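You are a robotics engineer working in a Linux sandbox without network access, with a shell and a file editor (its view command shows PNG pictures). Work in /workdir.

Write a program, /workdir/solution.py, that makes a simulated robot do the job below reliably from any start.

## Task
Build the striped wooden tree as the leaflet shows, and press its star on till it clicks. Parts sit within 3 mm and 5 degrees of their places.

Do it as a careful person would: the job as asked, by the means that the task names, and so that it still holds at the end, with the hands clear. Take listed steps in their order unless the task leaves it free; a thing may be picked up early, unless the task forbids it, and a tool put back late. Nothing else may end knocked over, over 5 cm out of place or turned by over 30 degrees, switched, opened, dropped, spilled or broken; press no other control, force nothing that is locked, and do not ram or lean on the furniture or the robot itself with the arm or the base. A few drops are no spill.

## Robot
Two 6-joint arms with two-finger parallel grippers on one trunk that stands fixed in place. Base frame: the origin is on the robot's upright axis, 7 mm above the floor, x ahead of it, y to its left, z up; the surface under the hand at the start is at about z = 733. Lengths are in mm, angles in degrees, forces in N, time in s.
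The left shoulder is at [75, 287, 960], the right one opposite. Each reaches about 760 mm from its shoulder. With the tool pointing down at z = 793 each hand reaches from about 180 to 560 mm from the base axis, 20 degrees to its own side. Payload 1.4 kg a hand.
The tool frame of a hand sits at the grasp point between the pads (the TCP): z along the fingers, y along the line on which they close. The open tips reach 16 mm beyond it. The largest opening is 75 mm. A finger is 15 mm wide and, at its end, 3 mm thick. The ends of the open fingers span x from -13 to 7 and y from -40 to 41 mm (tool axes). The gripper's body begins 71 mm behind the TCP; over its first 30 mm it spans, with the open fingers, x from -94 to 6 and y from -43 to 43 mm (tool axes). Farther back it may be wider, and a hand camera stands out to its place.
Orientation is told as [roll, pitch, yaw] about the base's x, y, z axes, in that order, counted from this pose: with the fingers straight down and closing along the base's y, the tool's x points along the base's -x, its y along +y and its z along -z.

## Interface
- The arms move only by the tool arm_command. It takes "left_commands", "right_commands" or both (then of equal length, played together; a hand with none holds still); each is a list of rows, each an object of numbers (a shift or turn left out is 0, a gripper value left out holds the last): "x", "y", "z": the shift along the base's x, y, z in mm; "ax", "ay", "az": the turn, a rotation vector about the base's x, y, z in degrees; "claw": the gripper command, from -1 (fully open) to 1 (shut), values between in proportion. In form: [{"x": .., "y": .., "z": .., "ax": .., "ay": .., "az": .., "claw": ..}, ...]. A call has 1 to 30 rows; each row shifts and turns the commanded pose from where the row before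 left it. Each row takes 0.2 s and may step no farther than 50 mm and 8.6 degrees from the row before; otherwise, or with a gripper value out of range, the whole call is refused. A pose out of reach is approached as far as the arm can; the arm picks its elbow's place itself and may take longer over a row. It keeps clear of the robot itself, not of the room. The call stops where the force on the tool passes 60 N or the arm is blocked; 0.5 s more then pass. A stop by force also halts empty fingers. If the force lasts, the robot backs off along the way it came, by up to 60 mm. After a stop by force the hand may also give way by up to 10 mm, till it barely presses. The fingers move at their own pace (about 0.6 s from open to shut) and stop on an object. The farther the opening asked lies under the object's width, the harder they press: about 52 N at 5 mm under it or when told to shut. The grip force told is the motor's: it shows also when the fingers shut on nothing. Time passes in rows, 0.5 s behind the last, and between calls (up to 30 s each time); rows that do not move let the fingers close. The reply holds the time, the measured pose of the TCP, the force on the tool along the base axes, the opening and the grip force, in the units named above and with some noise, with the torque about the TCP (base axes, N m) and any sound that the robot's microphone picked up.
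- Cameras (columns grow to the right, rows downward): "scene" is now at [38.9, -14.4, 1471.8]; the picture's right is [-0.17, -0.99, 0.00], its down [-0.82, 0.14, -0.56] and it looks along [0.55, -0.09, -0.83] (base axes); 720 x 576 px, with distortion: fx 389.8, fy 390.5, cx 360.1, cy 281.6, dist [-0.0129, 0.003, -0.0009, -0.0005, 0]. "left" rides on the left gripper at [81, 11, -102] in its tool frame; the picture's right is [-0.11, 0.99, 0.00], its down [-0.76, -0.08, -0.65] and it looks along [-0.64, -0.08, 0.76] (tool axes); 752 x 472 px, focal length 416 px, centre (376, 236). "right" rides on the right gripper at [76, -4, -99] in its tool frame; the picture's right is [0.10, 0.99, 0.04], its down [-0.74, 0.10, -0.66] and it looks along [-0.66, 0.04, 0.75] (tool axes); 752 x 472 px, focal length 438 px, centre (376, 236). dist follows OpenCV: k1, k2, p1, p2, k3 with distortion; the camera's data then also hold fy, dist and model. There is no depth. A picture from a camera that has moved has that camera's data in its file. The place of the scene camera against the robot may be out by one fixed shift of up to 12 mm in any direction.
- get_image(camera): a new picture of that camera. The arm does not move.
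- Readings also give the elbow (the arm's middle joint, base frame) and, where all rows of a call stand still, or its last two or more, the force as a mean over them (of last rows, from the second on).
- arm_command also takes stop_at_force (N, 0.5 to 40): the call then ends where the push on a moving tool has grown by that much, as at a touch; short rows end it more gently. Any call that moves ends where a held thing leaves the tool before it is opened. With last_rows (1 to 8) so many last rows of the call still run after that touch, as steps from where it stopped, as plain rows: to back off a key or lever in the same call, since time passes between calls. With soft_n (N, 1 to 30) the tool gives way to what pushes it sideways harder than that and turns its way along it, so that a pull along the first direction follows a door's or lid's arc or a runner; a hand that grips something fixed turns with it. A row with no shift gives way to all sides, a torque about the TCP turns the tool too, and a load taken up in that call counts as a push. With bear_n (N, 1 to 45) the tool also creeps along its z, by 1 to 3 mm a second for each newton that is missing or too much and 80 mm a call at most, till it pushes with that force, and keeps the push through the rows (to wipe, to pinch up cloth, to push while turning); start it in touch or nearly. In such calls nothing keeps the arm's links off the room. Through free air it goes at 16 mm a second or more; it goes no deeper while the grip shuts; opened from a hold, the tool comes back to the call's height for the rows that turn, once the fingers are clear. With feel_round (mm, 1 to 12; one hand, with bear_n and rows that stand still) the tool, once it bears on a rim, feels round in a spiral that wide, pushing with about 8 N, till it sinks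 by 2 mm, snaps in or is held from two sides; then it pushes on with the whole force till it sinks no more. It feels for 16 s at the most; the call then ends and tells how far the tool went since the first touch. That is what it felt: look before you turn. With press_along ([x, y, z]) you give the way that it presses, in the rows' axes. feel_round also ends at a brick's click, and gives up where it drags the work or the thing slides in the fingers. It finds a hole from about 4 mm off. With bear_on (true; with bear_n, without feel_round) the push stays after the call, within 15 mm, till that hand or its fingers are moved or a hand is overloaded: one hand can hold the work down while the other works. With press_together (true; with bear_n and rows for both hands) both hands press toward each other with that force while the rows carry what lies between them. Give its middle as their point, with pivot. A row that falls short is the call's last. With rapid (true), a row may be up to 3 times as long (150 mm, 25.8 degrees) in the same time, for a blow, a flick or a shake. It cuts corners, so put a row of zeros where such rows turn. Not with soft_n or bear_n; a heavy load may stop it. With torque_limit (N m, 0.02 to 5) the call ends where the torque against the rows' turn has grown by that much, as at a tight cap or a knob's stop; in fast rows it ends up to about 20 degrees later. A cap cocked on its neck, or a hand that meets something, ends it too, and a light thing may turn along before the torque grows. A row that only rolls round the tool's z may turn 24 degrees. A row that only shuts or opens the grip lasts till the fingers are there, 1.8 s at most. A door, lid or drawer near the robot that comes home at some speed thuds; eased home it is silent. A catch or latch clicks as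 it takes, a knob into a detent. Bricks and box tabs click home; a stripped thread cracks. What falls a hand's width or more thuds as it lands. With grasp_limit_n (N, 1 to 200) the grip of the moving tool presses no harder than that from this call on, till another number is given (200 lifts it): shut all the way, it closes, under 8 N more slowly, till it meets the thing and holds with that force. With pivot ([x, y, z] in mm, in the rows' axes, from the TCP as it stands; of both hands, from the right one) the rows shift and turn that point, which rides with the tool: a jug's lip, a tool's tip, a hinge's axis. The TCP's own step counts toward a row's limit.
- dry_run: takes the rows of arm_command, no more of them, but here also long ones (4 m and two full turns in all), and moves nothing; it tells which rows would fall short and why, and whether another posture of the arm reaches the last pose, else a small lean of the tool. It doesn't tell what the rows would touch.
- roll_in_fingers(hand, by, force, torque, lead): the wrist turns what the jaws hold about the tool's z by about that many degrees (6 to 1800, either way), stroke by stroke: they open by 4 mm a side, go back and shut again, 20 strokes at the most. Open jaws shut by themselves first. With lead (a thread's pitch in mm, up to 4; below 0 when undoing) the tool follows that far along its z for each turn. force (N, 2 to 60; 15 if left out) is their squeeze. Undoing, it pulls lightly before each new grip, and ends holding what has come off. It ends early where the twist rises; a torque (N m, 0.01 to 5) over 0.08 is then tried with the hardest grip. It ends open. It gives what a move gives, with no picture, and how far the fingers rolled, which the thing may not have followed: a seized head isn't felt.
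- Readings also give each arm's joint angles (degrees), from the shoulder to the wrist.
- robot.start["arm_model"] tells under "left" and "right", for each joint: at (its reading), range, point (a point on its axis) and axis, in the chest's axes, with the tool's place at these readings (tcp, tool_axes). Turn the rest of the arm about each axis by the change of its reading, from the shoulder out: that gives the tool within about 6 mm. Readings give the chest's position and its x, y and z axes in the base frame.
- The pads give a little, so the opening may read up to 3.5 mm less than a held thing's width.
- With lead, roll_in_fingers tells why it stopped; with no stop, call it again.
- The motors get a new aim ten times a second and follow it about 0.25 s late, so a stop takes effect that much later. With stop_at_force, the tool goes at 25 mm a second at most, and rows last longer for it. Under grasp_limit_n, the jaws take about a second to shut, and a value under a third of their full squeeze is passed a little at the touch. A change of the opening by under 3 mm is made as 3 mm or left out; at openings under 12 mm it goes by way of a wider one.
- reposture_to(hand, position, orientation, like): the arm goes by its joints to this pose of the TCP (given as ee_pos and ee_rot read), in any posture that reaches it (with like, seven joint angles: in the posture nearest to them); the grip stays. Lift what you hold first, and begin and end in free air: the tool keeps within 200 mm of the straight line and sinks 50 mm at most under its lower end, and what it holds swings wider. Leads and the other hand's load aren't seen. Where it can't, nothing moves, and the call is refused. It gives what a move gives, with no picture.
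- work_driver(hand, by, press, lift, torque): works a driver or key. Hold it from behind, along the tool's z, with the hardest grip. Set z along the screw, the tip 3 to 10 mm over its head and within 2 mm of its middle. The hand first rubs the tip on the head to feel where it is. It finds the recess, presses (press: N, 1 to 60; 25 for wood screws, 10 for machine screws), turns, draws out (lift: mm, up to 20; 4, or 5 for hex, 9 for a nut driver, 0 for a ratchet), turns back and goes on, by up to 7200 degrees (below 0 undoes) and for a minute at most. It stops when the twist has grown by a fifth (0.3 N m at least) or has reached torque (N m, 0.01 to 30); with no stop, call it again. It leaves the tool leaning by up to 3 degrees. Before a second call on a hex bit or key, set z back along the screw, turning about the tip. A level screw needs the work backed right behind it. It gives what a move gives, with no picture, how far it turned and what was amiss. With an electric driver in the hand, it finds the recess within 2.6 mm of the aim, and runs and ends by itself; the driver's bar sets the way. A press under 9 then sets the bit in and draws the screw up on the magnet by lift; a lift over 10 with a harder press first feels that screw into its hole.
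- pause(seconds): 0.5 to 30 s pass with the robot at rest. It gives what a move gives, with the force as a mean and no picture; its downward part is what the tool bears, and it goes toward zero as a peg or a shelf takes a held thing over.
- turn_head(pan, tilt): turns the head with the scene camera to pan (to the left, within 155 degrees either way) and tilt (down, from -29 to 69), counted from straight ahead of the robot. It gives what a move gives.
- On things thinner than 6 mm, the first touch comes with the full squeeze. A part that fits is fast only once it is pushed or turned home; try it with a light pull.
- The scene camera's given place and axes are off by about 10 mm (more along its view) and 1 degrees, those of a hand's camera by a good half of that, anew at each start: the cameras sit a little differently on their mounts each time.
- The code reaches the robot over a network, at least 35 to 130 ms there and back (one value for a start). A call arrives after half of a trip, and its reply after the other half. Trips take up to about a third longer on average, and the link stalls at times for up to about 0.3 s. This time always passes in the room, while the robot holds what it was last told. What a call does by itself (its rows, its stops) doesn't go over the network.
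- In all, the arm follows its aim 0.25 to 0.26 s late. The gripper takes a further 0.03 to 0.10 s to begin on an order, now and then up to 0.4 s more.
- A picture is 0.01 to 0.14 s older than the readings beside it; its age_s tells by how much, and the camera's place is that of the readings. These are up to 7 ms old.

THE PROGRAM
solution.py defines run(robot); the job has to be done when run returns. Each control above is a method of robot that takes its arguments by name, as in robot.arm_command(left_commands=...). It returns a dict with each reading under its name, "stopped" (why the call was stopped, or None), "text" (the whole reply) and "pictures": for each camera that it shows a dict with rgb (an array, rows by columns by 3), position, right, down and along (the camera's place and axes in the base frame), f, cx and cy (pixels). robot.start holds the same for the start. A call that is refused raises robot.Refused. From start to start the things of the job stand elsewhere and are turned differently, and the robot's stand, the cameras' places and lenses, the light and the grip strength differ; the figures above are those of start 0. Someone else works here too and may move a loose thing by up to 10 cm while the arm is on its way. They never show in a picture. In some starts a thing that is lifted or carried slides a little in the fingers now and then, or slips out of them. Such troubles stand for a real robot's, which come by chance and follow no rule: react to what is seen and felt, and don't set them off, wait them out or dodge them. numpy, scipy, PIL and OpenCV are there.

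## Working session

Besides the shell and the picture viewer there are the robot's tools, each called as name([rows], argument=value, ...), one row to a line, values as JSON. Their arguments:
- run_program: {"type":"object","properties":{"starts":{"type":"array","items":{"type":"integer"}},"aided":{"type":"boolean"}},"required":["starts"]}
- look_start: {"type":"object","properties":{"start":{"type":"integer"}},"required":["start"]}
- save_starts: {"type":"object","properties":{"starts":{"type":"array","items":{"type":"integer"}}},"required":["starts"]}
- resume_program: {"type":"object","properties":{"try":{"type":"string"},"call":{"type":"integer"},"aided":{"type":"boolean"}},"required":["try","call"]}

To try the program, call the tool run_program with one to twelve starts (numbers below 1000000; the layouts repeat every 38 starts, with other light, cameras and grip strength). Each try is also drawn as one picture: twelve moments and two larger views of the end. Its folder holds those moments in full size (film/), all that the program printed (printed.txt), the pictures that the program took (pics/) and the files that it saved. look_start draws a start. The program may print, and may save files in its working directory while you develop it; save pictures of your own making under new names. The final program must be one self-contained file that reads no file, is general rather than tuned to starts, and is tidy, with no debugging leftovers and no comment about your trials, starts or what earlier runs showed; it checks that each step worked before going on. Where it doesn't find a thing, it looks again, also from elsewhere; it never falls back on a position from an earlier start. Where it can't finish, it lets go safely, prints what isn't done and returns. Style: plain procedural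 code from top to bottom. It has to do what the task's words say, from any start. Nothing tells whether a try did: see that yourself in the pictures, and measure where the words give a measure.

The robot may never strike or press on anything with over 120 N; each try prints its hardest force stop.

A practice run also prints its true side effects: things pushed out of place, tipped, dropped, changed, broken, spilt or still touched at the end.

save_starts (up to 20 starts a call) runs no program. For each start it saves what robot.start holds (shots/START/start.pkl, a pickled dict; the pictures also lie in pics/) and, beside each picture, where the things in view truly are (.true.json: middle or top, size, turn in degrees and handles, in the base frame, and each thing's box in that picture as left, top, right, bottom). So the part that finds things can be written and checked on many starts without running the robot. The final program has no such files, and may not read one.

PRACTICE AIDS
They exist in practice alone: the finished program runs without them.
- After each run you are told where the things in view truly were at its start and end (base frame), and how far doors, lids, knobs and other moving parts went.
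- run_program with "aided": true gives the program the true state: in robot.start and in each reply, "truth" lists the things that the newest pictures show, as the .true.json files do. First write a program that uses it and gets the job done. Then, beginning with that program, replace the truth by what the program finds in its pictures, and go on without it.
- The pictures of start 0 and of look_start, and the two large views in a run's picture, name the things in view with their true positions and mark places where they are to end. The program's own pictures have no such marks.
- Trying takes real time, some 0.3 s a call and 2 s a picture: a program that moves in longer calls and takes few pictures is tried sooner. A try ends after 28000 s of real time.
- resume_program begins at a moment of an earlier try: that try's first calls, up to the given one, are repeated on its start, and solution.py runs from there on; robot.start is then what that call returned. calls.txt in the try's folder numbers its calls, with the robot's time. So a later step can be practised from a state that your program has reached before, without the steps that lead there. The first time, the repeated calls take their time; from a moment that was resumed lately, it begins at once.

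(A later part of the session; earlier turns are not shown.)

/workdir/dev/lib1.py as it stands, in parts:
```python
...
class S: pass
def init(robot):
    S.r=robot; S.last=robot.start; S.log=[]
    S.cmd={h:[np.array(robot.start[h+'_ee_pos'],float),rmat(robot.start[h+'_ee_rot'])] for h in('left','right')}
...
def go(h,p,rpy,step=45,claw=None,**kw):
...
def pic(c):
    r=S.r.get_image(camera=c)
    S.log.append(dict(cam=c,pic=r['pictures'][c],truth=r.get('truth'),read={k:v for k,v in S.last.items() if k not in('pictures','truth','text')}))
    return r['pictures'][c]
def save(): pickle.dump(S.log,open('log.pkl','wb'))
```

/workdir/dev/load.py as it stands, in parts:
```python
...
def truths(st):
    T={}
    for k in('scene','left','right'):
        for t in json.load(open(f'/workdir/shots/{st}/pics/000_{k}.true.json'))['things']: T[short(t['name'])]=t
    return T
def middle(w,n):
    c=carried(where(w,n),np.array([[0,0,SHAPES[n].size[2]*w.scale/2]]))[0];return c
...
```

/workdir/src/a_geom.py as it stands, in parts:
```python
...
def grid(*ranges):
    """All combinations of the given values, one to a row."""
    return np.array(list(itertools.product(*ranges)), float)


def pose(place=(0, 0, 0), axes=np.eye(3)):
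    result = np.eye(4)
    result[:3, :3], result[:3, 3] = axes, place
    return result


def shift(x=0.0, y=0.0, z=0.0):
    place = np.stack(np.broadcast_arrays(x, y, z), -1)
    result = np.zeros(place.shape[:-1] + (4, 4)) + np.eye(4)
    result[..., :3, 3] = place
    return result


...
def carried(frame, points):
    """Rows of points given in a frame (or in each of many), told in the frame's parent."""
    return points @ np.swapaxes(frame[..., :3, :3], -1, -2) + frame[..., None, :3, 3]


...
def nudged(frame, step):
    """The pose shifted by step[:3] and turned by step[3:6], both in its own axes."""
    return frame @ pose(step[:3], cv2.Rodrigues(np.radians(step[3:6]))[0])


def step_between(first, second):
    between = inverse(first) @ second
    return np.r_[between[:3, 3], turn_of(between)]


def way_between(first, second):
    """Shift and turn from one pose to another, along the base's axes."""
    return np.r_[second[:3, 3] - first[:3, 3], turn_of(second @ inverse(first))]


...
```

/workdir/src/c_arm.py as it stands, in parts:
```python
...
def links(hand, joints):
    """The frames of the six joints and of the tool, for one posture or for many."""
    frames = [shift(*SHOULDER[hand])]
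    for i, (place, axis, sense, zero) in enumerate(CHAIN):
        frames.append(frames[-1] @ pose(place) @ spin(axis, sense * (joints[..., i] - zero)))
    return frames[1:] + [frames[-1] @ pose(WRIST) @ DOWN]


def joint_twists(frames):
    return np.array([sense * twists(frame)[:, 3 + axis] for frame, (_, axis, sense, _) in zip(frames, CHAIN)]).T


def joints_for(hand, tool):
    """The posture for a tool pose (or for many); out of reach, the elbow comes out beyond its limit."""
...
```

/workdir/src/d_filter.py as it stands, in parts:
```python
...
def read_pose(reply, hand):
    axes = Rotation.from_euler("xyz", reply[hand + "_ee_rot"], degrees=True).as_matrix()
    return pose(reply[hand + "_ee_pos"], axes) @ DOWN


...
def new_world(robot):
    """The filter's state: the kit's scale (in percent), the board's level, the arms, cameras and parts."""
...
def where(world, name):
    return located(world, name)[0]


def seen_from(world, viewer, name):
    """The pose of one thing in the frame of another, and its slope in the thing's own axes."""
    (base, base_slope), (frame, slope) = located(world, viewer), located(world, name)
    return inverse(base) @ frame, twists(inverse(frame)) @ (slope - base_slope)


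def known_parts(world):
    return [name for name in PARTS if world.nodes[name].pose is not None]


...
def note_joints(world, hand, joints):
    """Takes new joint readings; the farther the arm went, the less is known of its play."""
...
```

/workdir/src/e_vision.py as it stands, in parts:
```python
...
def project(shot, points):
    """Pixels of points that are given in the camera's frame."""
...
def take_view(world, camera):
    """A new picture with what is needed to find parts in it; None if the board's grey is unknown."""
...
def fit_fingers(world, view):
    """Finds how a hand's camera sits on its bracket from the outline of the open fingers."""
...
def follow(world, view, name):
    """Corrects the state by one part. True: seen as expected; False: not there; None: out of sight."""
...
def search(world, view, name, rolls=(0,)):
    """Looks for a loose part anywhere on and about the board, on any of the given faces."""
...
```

View /workdir/dev/a.png

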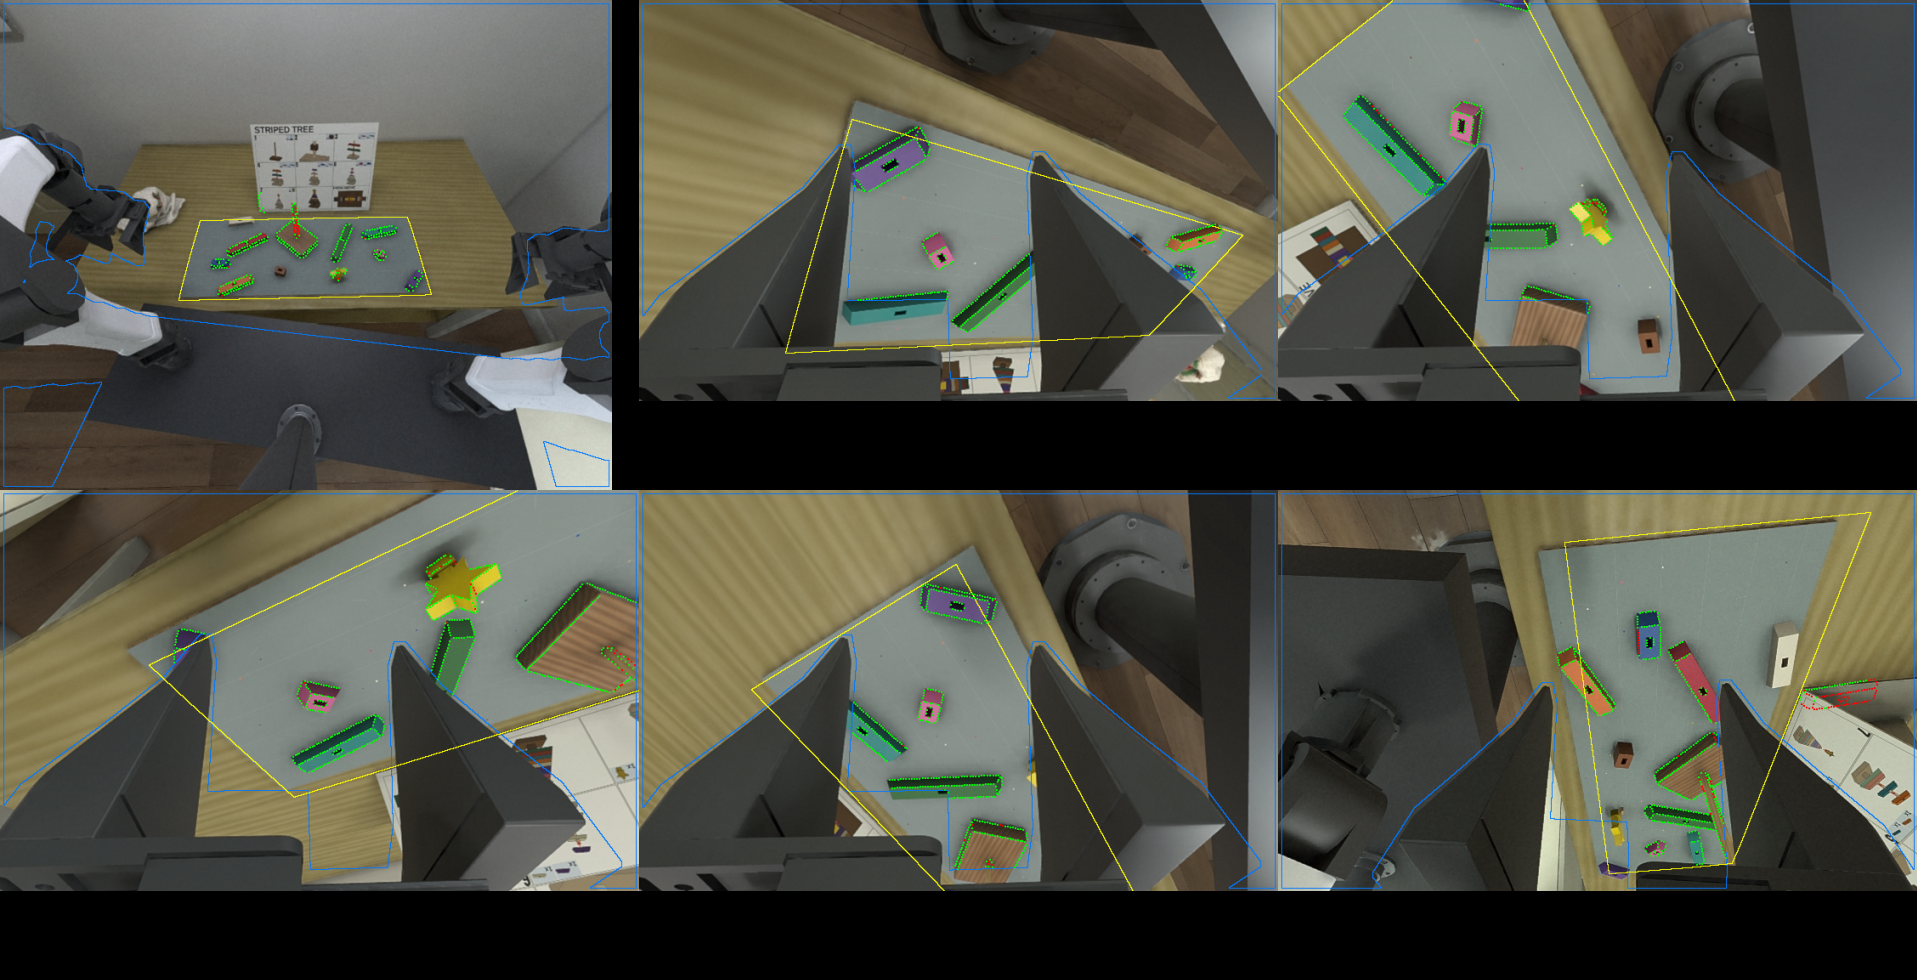

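```bash
cd /workdir && cat > dev/t3.py <<'EOF'
exec(open('/workdir/dev/load.py').read())
from scipy.optimize import least_squares
def grav(h,q):
    F=links(h,q);P=[f[:3,3] for f in F];A=joint_twists(F)[3:].T
    ms=[(1.47,(P[1]+P[2])/2,1),(.98,(P[2]+P[3])/2,2),(.47,P[3]*.3+P[4]*.7-A[4]*40,3),(.4,P[4]+A[5]*37,4),(.6,carried(F[6],np.array([[-40,0,-95.]]))[0],5)]
    return np.array([sum(A[j]@np.cross((c-P[j])/1000,[0,0,-9.81*m]) for m,c,k in ms if k>=j) for j in range(6)])
for st in (2,7,9):
    if not os.path.exists(f'dev/tt{st}.pkl'):
        log=pickle.load(open(f'runs/009_start{st}/log.pkl','rb'))
        start=pickle.load(open(f'shots/{st}/start.pkl','rb'));T=truths(st)
        R=SimpleNamespace(start=start);w=new_world(R);pp=[];PLAY=np.array([0.1, 0.12, 0.15, 0.25, 0.25, 0.25])
        for i,l in enumerate(log+log[1:]):
            if i==len(log): PLAY=PLAY*6
            for h in HANDS: note_joints(w,h,joints_for(h,read_pose(l['read'],h)))
            R.get_image=lambda camera:{'pictures':{camera:l['pic']}}
            v=take_view(w,l['cam'])
            if i==0: [search(w,v,n) for n in SLATS+['star','foot','trunk'] if n!='cream']
            k=sum(bool(follow(w,v,n)) for n in sorted(known_parts(w),key=lambda n:n in('foot','trunk','cream','orange')))
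            if i>=len(log) and k>=3:
                ns=[n for n in known_parts(w) if n in T];A=np.array([middle(w,n) for n in ns]);B=np.array([T[n]['centre'] for n in ns])
                r=Rotation.align_vectors(B-B.mean(0),A-A.mean(0))[0].as_matrix();G=pose(B.mean(0)-r@A.mean(0),r)
                pp.append((l['cam'],w.arms[l['cam']].joints,G@where(w,l['cam'])))
        pickle.dump(pp,open(f'dev/tt{st}.pkl','wb'))
    pp=pickle.load(open(f'dev/tt{st}.pkl','rb'))
    for h in HANDS:
        L=[(q,t,grav(h,q)) for c,q,t in pp if c==h]
        print(st,h,len(L),'raw mean',np.mean([way_between(links(h,q)[-1],t) for q,t,g in L],0),'sd',np.std([way_between(links(h,q)[-1],t) for q,t,g in L],0))
        def err(x): return np.array([step_between(t@shift(-30,0,60),nudged(nudged(np.eye(4),x[6:12])@links(h,q+x[:6]+x[18:24]*g+x[24:30]*np.tanh(g/.05))[-1],x[12:18])@shift(-30,0,60)) for q,t,g in L])
        for name,ix in(('off',np.r_[:6]),('+base',np.r_[:9]),('+tool',np.r_[:6,12:15]),('both',np.r_[:9,12:15]),('flex',np.r_[:9,12:15,19:23]),('lash',np.r_[:9,12:15,19:23,27:30])):
            def full(y): x=np.zeros(30);x[ix]=y;return x
            r=least_squares(lambda y:np.r_[(err(full(y))/[.5,.5,.5,.15,.15,.15]).ravel(),y/10],np.zeros(len(ix)),loss='soft_l1')
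            print('   %-6s%4.0f'%(name,r.cost),np.sqrt((err(full(r.x))**2).mean(0)),r.x if name in('both','lash') else '')
EOF
python dev/t3.py
```

```text
2 left 24 raw mean [-0.78  2.19  0.66  1.19 -0.24  0.57] sd [1.43 1.15 1.49 0.19 0.43 0.19]
   off    103 [1.31 0.88 1.07 0.15 0.14 0.15] 
   +base   97 [1.2  0.86 1.09 0.15 0.14 0.15] 
   +tool   85 [0.96 0.67 1.08 0.15 0.14 0.15] 
   both    81 [0.85 0.69 1.08 0.15 0.15 0.15] [-0.29 -0.2   0.23  0.39 -1.35 -0.66  0.54 -0.84 -3.09 -0.82  0.54 -3.78]
   flex    73 [0.78 0.66 0.97 0.11 0.14 0.14] 
   lash    70 [0.73 0.71 0.97 0.11 0.13 0.14] [-0.2  -0.56 -1.    0.19 -1.34 -0.58  0.61 -1.4  -0.57 -0.43  0.35 -1.39  0.04  0.26  0.2  -0.47  0.13  0.14  0.12]
2 right 24 raw mean [-0.54 -0.3   0.97 -0.93 -0.43 -1.94] sd [1.75 1.31 1.12 0.38 1.03 0.24]
   off    111 [1.08 1.14 1.03 0.12 0.18 0.18] 
   +base   69 [0.72 0.87 0.56 0.12 0.17 0.18] 
   +tool   74 [0.65 0.81 0.79 0.12 0.18 0.18] 
   both    64 [0.6  0.8  0.58 0.12 0.18 0.18] [ 0.51  0.02  1.06 -1.66  1.36  2.47 -1.65 -0.45  3.21 -0.6  -0.1  -2.82]
   flex    54 [0.57 0.69 0.49 0.1  0.15 0.17] 
   lash    54 [0.57 0.69 0.49 0.1  0.15 0.17] [ 0.46 -0.41  1.76 -0.87  1.35  2.42 -1.82 -0.07 -0.   -0.64 -0.25 -1.64  0.03 -0.3   1.04  0.12 -0.    0.03  0.01]
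7 left 24 raw mean [-0.45  2.51  0.72  0.56  1.18 -0.28] sd [1.04 1.84 1.8  0.55 0.25 0.14]
   off    160 [1.36 1.81 1.48 0.21 0.23 0.11] 
   +base   84 [1.   0.82 0.48 0.18 0.22 0.11] 
   +tool  122 [1.17 1.21 1.31 0.2  0.22 0.11] 
   both    66 [0.67 0.56 0.52 0.19 0.21 0.11] [-0.32 -0.3   0.8   0.8  -0.53 -0.02  6.77  1.69 -2.24  0.49  0.27 -4.51]
   flex    62 [0.61 0.57 0.49 0.18 0.21 0.11] 
   lash    60 [0.58 0.55 0.47 0.18 0.2  0.11] [-0.41 -0.54  1.55  0.92 -0.5  -0.11  7.49  2.24 -2.95  0.73 -0.09 -4.35  0.02 -0.17  0.28 -2.23  0.05  0.25  0.34]
7 right 24 raw mean [-0.17  1.44  2.77 -2.35 -2.78  1.74] sd [1.41 4.68 3.24 1.09 0.97 0.42]
   off    269 [2.82 2.46 2.64 0.22 0.18 0.14] 
   +base   69 [0.8  0.8  0.48 0.17 0.19 0.14] 
   +tool  182 [2.   1.93 1.67 0.19 0.17 0.14] 
   both    65 [0.69 0.7  0.46 0.17 0.2  0.14] [ 0.65  0.33  0.16 -2.43  3.31 -1.35 -9.53  5.22  3.76  0.47 -0.3  -1.85]
   flex    59 [0.66 0.64 0.48 0.16 0.16 0.14] 
   lash    51 [0.64 0.43 0.48 0.12 0.17 0.14] [ 0.65  0.16  0.41 -2.58  3.29 -1.36 -9.38  5.22  5.38  0.64 -0.23  0.22  0.01 -0.05  0.18  1.54  0.23 -0.09  0.13]
9 left 24 raw mean [ 1.45 -0.01 -0.2   0.56  2.46 -2.39] sd [1.72 4.28 2.31 1.04 0.52 0.16]
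   off    360 [3.76 2.92 3.11 0.18 0.18 0.14] 
   +base   82 [0.98 0.72 0.7  0.19 0.15 0.14] 
   +tool  265 [1.8  3.27 2.48 0.2  0.15 0.14] 
   both    74 [0.86 0.57 0.7  0.18 0.15 0.14] [-0.06 -0.51  0.52  2.85 -0.62  2.4  14.01 -2.18 -4.53  0.13 -0.35 -2.84]
   flex    65 [0.78 0.54 0.63 0.15 0.16 0.14] 
   lash    64 [0.78 0.53 0.63 0.15 0.16 0.13] [-0.11 -0.41  1.71  2.85 -0.62  2.35 13.49 -1.54 -4.42 -0.05 -0.53 -2.2  -0.   -0.28  0.74 -0.4  -0.02 -0.01  0.39]
9 right 24 raw mean [ 1.65 -6.33 -0.67 -0.6   4.23  1.57] sd [2.83 5.59 3.56 1.56 0.48 0.2 ]
   off    484 [4.44 3.75 4.86 0.41 0.26 0.18] 
   +base  114 [0.91 0.95 0.68 0.32 0.24 0.18] 
   +tool  417 [3.88 3.41 4.37 0.39 0.26 0.18] 
   both   105 [0.81 0.76 0.67 0.31 0.24 0.18] [-0.27 -0.62  1.14  4.06 -0.74 -1.89 21.35  0.41 -3.88  0.32 -0.5  -2.69]
   flex    97 [0.68 0.78 0.64 0.29 0.24 0.18] 
   lash    96 [0.71 0.75 0.64 0.29 0.24 0.16] [-0.15 -0.8   2.51  4.12 -0.73 -1.75 22.07 -0.17 -3.81  0.44 -0.22 -1.72  0.01 -0.29  0.37 -0.26  0.09  0.03  0.79]
```

```bash
cd /workdir && cat > dev/t4.py <<'EOF'
exec(open('/workdir/dev/load.py').read())
out=[]
for st in range(0,40,2):
    start=pickle.load(open(f'shots/{st}/start.pkl','rb'))
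    w=new_world(SimpleNamespace(start=start))
    for h in HANDS:
        shot=start['pictures'][h];v=SimpleNamespace(camera=h,eye=h+' camera',shot=shot,image=np.float32(shot['rgb']))
        if not fit_fingers(w,v): continue
        F=seen_from(w,v.eye,h)[0];zs=np.arange(-70,-55,.1)
        u=np.array([project(shot,carried(F,grid([6],[y],zs))) for y in range(-28,-10,2)])
        if u[:,40,1].max()>468: continue
        p=cv2.remap(v.image,np.float32(u),None,cv2.INTER_LINEAR,borderMode=cv2.BORDER_REPLICATE).mean((0,2));out.append((zs[np.gradient(p).argmax()],w.arms[h].bracket[0,3]))
print(np.array(out).T)
EOF
python dev/t4.py
cat dev/kin.py dev/lib1.py > solution.py; cat >> solution.py <<'EOF'
def run(robot):
    import sys; sys.stdout=open('out.txt','w',buffering=1); init(robot)
    for h,y in(('right',-470),('left',470)):
        go(h,[230,y,1000],[0,-10,np.sign(y)*30])
    S.last=robot.pause(seconds=.5)
    pic('scene');pic('left');pic('right')
    S.log.append({k:v for k,v in robot.start.items()})
    save()
EOF
```

```text
[[-69.1  -63.9  -63.9  -70.   -63.7  -64.1  -64.1  -64.2  -68.5  -64.   -69.8  -64.5  -63.8  -55.3  -63.9  -68.4  -64.2  -64.   -60.1  -64.   -63.8  -59.5  -64.   -63.4  -63.8  -59.3
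  -63.6  -64.   -63.9 ]
 [ 79.79  76.08  79.46  80.88  76.93  85.39  74.61  81.6   85.53  76.4   77.69  75.14  83.22  75.98  83.14  79.75  84.65  79.47  80.36  78.29  82.04  85.59  80.54  80.79  83.62  85.13
   76.43  78.87  84.51]]
```

run_program(starts=[1,3,5,17,18,21,23,12])

```text
start 1: the program ran to its end; ended at 6 s after 6 calls; force stops 0; side effects: none; picture: runs/011_start1/film.png
truly, at the start (base frame, mm): tree foot middle [393.0, -89.0, 838.0], turned 158.0 degrees; tree trunk middle [248.0, -69.0, 753.0], turned 133.0 degrees; green tree slat middle [329.0, 116.0, 749.0], turned -90.0 degrees; red tree slat middle [261.0, -318.0, 749.0], turned 1.0 degrees; teal tree slat middle [456.0, -386.0, 749.0], turned -71.0 degrees; orange tree slat middle [207.0, 100.0, 749.0], turned -84.0 degrees; cream tree slat middle [478.0, 183.0, 747.0], turned -82.0 degrees; purple tree slat middle [227.0, -426.0, 749.0], turned 152.0 degrees; blue tree slat middle [278.0, 162.0, 749.0], turned 117.0 degrees; pink tree slat middle [311.0, -208.0, 749.0], turned 45.0 degrees; tree star middle [252.0, -167.0, 772.0], turned 91.0 degrees; tree parts board middle [323.0, -89.0, 742.0], turned -89.0 degrees; tree leaflet middle [632.0, -56.0, 867.0], turned -94.0 degrees
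truly, at the end (base frame, mm): tree foot middle [393.0, -89.0, 838.0], turned 158.0 degrees; tree trunk middle [248.0, -69.0, 753.0], turned 133.0 degrees; green tree slat middle [329.0, 116.0, 749.0], turned -90.0 degrees; red tree slat middle [261.0, -318.0, 749.0], turned 1.0 degrees; teal tree slat middle [456.0, -386.0, 749.0], turned -71.0 degrees; orange tree slat middle [207.0, 100.0, 749.0], turned -84.0 degrees; cream tree slat middle [478.0, 183.0, 747.0], turned -82.0 degrees; purple tree slat middle [227.0, -426.0, 749.0], turned 152.0 degrees; blue tree slat middle [278.0, 162.0, 749.0], turned 117.0 degrees; pink tree slat middle [311.0, -208.0, 749.0], turned 45.0 degrees; tree star middle [252.0, -167.0, 772.0], turned 91.0 degrees; painted t-shirt middle [496.0, 479.0, 766.0], its own corners (two of the hem, then the upper outer ends) [[575.0, 484.0, 736.0], [503.0, 476.0, 736.0], [447.0, 578.0, 736.0], [551.0, 403.0, 736.0]], the middle of its top edge [413.0, 502.0, 740.0], 20% lying open

start 3: the program ran to its end; ended at 6 s after 6 calls; force stops 0; side effects: none; picture: runs/011_start3/film.png
truly, at the start (base frame, mm): tree foot middle [491.0, 148.0, 840.0], turned 54.0 degrees; tree trunk middle [359.0, 128.0, 756.0], turned 68.0 degrees; green tree slat middle [393.0, 311.0, 752.0], turned -78.0 degrees; red tree slat middle [441.0, -226.0, 752.0], turned 12.0 degrees; teal tree slat middle [397.0, -51.0, 752.0], turned -77.0 degrees; orange tree slat middle [230.0, 136.0, 750.0], turned 99.0 degrees; cream tree slat middle [504.0, 293.0, 752.0], turned 4.0 degrees; purple tree slat middle [244.0, -135.0, 751.0], turned 106.0 degrees; blue tree slat middle [330.0, 266.0, 752.0], turned -66.0 degrees; pink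 tree slat middle [308.0, -232.0, 752.0], turned 79.0 degrees; tree star middle [317.0, 25.0, 775.0], turned 102.0 degrees; tree parts board middle [387.0, 95.0, 745.0], turned -88.0 degrees
truly, at the end (base frame, mm): tree foot middle [491.0, 148.0, 840.0], turned 54.0 degrees; tree trunk middle [359.0, 128.0, 756.0], turned 68.0 degrees; green tree slat middle [393.0, 311.0, 752.0], turned -78.0 degrees; red tree slat middle [441.0, -226.0, 752.0], turned 12.0 degrees; teal tree slat middle [397.0, -51.0, 752.0], turned -77.0 degrees; orange tree slat middle [230.0, 136.0, 750.0], turned 99.0 degrees; cream tree slat middle [504.0, 293.0, 752.0], turned 4.0 degrees; purple tree slat middle [244.0, -135.0, 751.0], turned 106.0 degrees; blue tree slat middle [330.0, 266.0, 752.0], turned -66.0 degrees; pink tree slat middle [308.0, -232.0, 752.0], turned 79.0 degrees; tree star middle [317.0, 25.0, 775.0], turned 102.0 degrees; painted t-shirt middle [552.0, 670.0, 770.0], its own corners (two of the hem, then the upper outer ends) [[631.0, 677.0, 739.0], [559.0, 667.0, 739.0], [500.0, 767.0, 739.0], [609.0, 595.0, 739.0]], the middle of its top edge [468.0, 690.0, 743.0], 20% lying open

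start 5: the program ran to its end; ended at 5 s after 6 calls; force stops 0; side effects: none; picture: runs/011_start5/film.png
truly, at the start (base frame, mm): tree foot middle [515.0, -63.0, 850.0], turned 22.0 degrees; tree trunk middle [490.0, 81.0, 763.0], turned -145.0 degrees; green tree slat middle [376.0, -227.0, 759.0], turned -169.0 degrees; red tree slat middle [510.0, 262.0, 759.0], turned -103.0 degrees; teal tree slat middle [585.0, -292.0, 759.0], turned -165.0 degrees; orange tree slat middle [377.0, 250.0, 759.0], turned -100.0 degrees; cream tree slat middle [582.0, 198.0, 759.0], turned -56.0 degrees; purple tree slat middle [528.0, -195.0, 759.0], turned -27.0 degrees; blue tree slat middle [329.0, 275.0, 759.0], turned 70.0 degrees; pink tree slat middle [310.0, -345.0, 759.0], turned 0.0 degrees; tree star middle [363.0, -84.0, 783.0], turned 86.0 degrees; tree parts board middle [450.0, 6.0, 752.0], turned -94.0 degrees
truly, at the end (base frame, mm): tree foot middle [515.0, -63.0, 850.0], turned 22.0 degrees; tree trunk middle [490.0, 81.0, 763.0], turned -145.0 degrees; green tree slat middle [376.0, -227.0, 759.0], turned -169.0 degrees; red tree slat middle [510.0, 262.0, 759.0], turned -103.0 degrees; teal tree slat middle [585.0, -292.0, 759.0], turned -165.0 degrees; orange tree slat middle [377.0, 250.0, 759.0], turned -100.0 degrees; cream tree slat middle [582.0, 198.0, 759.0], turned -56.0 degrees; purple tree slat middle [528.0, -195.0, 759.0], turned -27.0 degrees; blue tree slat middle [329.0, 275.0, 759.0], turned 70.0 degrees; pink tree slat middle [310.0, -345.0, 759.0], turned 0.0 degrees; tree star middle [363.0, -84.0, 783.0], turned 86.0 degrees

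start 17: the program ran to its end; ended at 4 s after 6 calls; force stops 0; side effects: none; picture: runs/011_start17/film.png
truly, at the start (base frame, mm): tree foot middle [513.0, 47.0, 838.0], turned 23.0 degrees; tree trunk middle [370.0, 102.0, 754.0], turned 77.0 degrees; green tree slat middle [445.0, 290.0, 750.0], turned 31.0 degrees; red tree slat middle [633.0, -230.0, 749.0], turned 18.0 degrees; teal tree slat middle [483.0, -95.0, 750.0], turned 7.0 degrees; orange tree slat middle [298.0, 45.0, 750.0], turned -102.0 degrees; cream tree slat middle [242.0, 279.0, 750.0], turned 71.0 degrees; purple tree slat middle [519.0, -259.0, 750.0], turned -83.0 degrees; blue tree slat middle [309.0, 231.0, 750.0], turned 28.0 degrees; pink tree slat middle [317.0, -154.0, 750.0], turned -134.0 degrees; tree star middle [356.0, -52.0, 773.0], turned 97.0 degrees; tree parts board middle [424.0, 36.0, 743.0], turned -80.0 degrees; painted t-shirt middle [494.0, 631.0, 768.0], its own corners (two of the hem, then the upper outer ends) [[570.0, 650.0, 738.0], [501.0, 628.0, 738.0], [427.0, 719.0, 737.0], [562.0, 566.0, 737.0]], the middle of its top edge [407.0, 637.0, 741.0], 20% lying open; tree leaflet middle [720.0, 177.0, 869.0], turned -84.0 degrees
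truly, at the end (base frame, mm): tree foot middle [513.0, 47.0, 838.0], turned 23.0 degrees; tree trunk middle [370.0, 102.0, 754.0], turned 77.0 degrees; green tree slat middle [445.0, 290.0, 750.0], turned 31.0 degrees; red tree slat middle [633.0, -230.0, 749.0], turned 18.0 degrees; teal tree slat middle [483.0, -95.0, 750.0], turned 7.0 degrees; orange tree slat middle [298.0, 45.0, 750.0], turned -102.0 degrees; cream tree slat middle [242.0, 279.0, 750.0], turned 71.0 degrees; purple tree slat middle [519.0, -259.0, 750.0], turned -83.0 degrees; blue tree slat middle [309.0, 231.0, 750.0], turned 28.0 degrees; pink tree slat middle [317.0, -154.0, 750.0], turned -134.0 degrees; tree star middle [356.0, -52.0, 773.0], turned 97.0 degrees; painted t-shirt middle [494.0, 631.0, 768.0], its own corners (two of the hem, then the upper outer ends) [[570.0, 650.0, 738.0], [501.0, 628.0, 738.0], [427.0, 719.0, 737.0], [562.0, 566.0, 737.0]], the middle of its top edge [407.0, 637.0, 741.0], 20% lying open

start 18: the program ran to its end; ended at 6 s after 6 calls; force stops 0; side effects: none; picture: runs/011_start18/film.png
truly, at the start (base frame, mm): tree foot middle [407.0, -42.0, 844.0], turned -154.0 degrees; tree trunk middle [289.0, -32.0, 759.0], turned -93.0 degrees; green tree slat middle [420.0, 139.0, 755.0], turned -134.0 degrees; red tree slat middle [383.0, -384.0, 755.0], turned -97.0 degrees; teal tree slat middle [303.0, -383.0, 755.0], turned 92.0 degrees; orange tree slat middle [279.0, 163.0, 755.0], turned 81.0 degrees; cream tree slat middle [539.0, 153.0, 754.0], turned -144.0 degrees; purple tree slat middle [240.0, -297.0, 755.0], turned -100.0 degrees; blue tree slat middle [203.0, -78.0, 749.0], turned -94.0 degrees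; pink tree slat middle [363.0, -251.0, 755.0], turned 165.0 degrees; tree star middle [276.0, -204.0, 778.0], turned 85.0 degrees; tree parts board middle [363.0, -116.0, 748.0], turned -95.0 degrees; tree leaflet middle [645.0, -240.0, 874.0], turned -102.0 degrees
truly, at the end (base frame, mm): tree foot middle [407.0, -42.0, 844.0], turned -154.0 degrees; tree trunk middle [289.0, -32.0, 759.0], turned -93.0 degrees; green tree slat middle [420.0, 139.0, 755.0], turned -134.0 degrees; red tree slat middle [383.0, -384.0, 755.0], turned -97.0 degrees; teal tree slat middle [303.0, -383.0, 755.0], turned 92.0 degrees; orange tree slat middle [279.0, 163.0, 755.0], turned 81.0 degrees; cream tree slat middle [539.0, 153.0, 754.0], turned -144.0 degrees; purple tree slat middle [240.0, -297.0, 755.0], turned -100.0 degrees; blue tree slat middle [203.0, -78.0, 749.0], turned -94.0 degrees; pink tree slat middle [363.0, -251.0, 755.0], turned 165.0 degrees; tree star middle [276.0, -204.0, 778.0], turned 85.0 degrees; painted t-shirt middle [590.0, 438.0, 773.0], its own corners (two of the hem, then the upper outer ends) [[669.0, 436.0, 742.0], [597.0, 434.0, 742.0], [549.0, 540.0, 742.0], [639.0, 357.0, 742.0]], the middle of its top edge [509.0, 467.0, 746.0], 20% lying open

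start 21: the program ran to its end; ended at 5 s after 6 calls; force stops 0; side effects: none; picture: runs/011_start21/film.png
truly, at the start (base frame, mm): tree foot middle [580.0, -1.0, 849.0], turned -37.0 degrees; tree trunk middle [376.0, 33.0, 763.0], turned 12.0 degrees; green tree slat middle [457.0, 190.0, 759.0], turned 16.0 degrees; red tree slat middle [331.0, -69.0, 759.0], turned -70.0 degrees; teal tree slat middle [610.0, -290.0, 757.0], turned 77.0 degrees; orange tree slat middle [317.0, 121.0, 759.0], turned 100.0 degrees; cream tree slat middle [369.0, 345.0, 759.0], turned 121.0 degrees; purple tree slat middle [456.0, -189.0, 759.0], turned 179.0 degrees; blue tree slat middle [333.0, 272.0, 759.0], turned 154.0 degrees; pink tree slat middle [466.0, -253.0, 759.0], turned -34.0 degrees; tree star middle [388.0, -87.0, 782.0], turned 92.0 degrees; tree parts board middle [460.0, 18.0, 752.0], turned -92.0 degrees
truly, at the end (base frame, mm): tree foot middle [580.0, -1.0, 849.0], turned -37.0 degrees; tree trunk middle [376.0, 33.0, 763.0], turned 12.0 degrees; green tree slat middle [457.0, 190.0, 759.0], turned 16.0 degrees; red tree slat middle [331.0, -69.0, 759.0], turned -70.0 degrees; teal tree slat middle [610.0, -290.0, 757.0], turned 77.0 degrees; orange tree slat middle [317.0, 121.0, 759.0], turned 100.0 degrees; cream tree slat middle [369.0, 345.0, 759.0], turned 121.0 degrees; purple tree slat middle [456.0, -189.0, 759.0], turned 179.0 degrees; blue tree slat middle [333.0, 272.0, 759.0], turned 154.0 degrees; pink tree slat middle [466.0, -253.0, 759.0], turned -34.0 degrees; tree star middle [388.0, -87.0, 782.0], turned 92.0 degrees

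start 23: the program ran to its end; ended at 5 s after 6 calls; force stops 0; side effects: none; picture: runs/011_start23/film.png
truly, at the start (base frame, mm): tree foot middle [593.0, -29.0, 850.0], turned -82.0 degrees; tree trunk middle [405.0, -40.0, 761.0], turned -116.0 degrees; green tree slat middle [503.0, 227.0, 757.0], turned 104.0 degrees; red tree slat middle [571.0, -162.0, 757.0], turned -44.0 degrees; teal tree slat middle [495.0, -364.0, 757.0], turned -127.0 degrees; orange tree slat middle [364.0, 40.0, 757.0], turned -120.0 degrees; cream tree slat middle [586.0, 174.0, 757.0], turned -87.0 degrees; purple tree slat middle [327.0, -260.0, 757.0], turned 89.0 degrees; blue tree slat middle [440.0, 168.0, 757.0], turned -31.0 degrees; pink tree slat middle [622.0, -292.0, 756.0], turned 150.0 degrees; tree star middle [386.0, -142.0, 782.0], turned 88.0 degrees; tree parts board middle [474.0, -47.0, 750.0], turned -92.0 degrees
truly, at the end (base frame, mm): tree foot middle [593.0, -29.0, 850.0], turned -82.0 degrees; tree trunk middle [405.0, -40.0, 761.0], turned -116.0 degrees; green tree slat middle [503.0, 227.0, 757.0], turned 104.0 degrees; red tree slat middle [571.0, -162.0, 757.0], turned -44.0 degrees; teal tree slat middle [495.0, -364.0, 757.0], turned -127.0 degrees; orange tree slat middle [364.0, 40.0, 757.0], turned -120.0 degrees; cream tree slat middle [586.0, 174.0, 757.0], turned -87.0 degrees; purple tree slat middle [327.0, -260.0, 757.0], turned 89.0 degrees; blue tree slat middle [440.0, 168.0, 757.0], turned -31.0 degrees; pink tree slat middle [622.0, -292.0, 756.0], turned 150.0 degrees; tree star middle [386.0, -142.0, 782.0], turned 88.0 degrees

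start 12: the program ran to its end; ended at 4 s after 6 calls; force stops 0; side effects: none; picture: runs/011_start12/film.png
truly, at the start (base frame, mm): tree foot middle [406.0, 160.0, 845.0], turned -71.0 degrees; tree trunk middle [349.0, 0.0, 760.0], turned -4.0 degrees; green tree slat middle [308.0, 328.0, 756.0], turned -78.0 degrees; red tree slat middle [540.0, -161.0, 756.0], turned -71.0 degrees; teal tree slat middle [377.0, -77.0, 756.0], turned 178.0 degrees; orange tree slat middle [202.0, 326.0, 756.0], turned 127.0 degrees; cream tree slat middle [367.0, 372.0, 756.0], turned 85.0 degrees; purple tree slat middle [492.0, -205.0, 756.0], turned -42.0 degrees; blue tree slat middle [206.0, 199.0, 756.0], turned 78.0 degrees; pink tree slat middle [388.0, -147.0, 756.0], turned -132.0 degrees; tree star middle [311.0, -19.0, 779.0], turned 103.0 degrees; painted t-shirt middle [420.0, 687.0, 774.0], its own corners (two of the hem, then the upper outer ends) [[496.0, 709.0, 744.0], [427.0, 685.0, 743.0], [350.0, 772.0, 743.0], [490.0, 624.0, 743.0]], the middle of its top edge [333.0, 691.0, 747.0], 20% lying open; tree parts board middle [368.0, 90.0, 749.0], turned -77.0 degrees
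truly, at the end (base frame, mm): tree foot middle [406.0, 160.0, 845.0], turned -71.0 degrees; tree trunk middle [349.0, 0.0, 760.0], turned -4.0 degrees; green tree slat middle [308.0, 328.0, 756.0], turned -78.0 degrees; red tree slat middle [540.0, -161.0, 756.0], turned -71.0 degrees; teal tree slat middle [377.0, -77.0, 756.0], turned 178.0 degrees; orange tree slat middle [202.0, 326.0, 756.0], turned 127.0 degrees; cream tree slat middle [367.0, 372.0, 756.0], turned 85.0 degrees; purple tree slat middle [492.0, -205.0, 756.0], turned -42.0 degrees; blue tree slat middle [206.0, 199.0, 756.0], turned 78.0 degrees; pink tree slat middle [388.0, -147.0, 756.0], turned -132.0 degrees; tree star middle [311.0, -19.0, 779.0], turned 103.0 degrees; painted t-shirt middle [420.0, 687.0, 774.0], its own corners (two of the hem, then the upper outer ends) [[496.0, 709.0, 744.0], [427.0, 685.0, 743.0], [350.0, 772.0, 743.0], [490.0, 624.0, 743.0]], the middle of its top edge [333.0, 691.0, 747.0], 20% lying open
```

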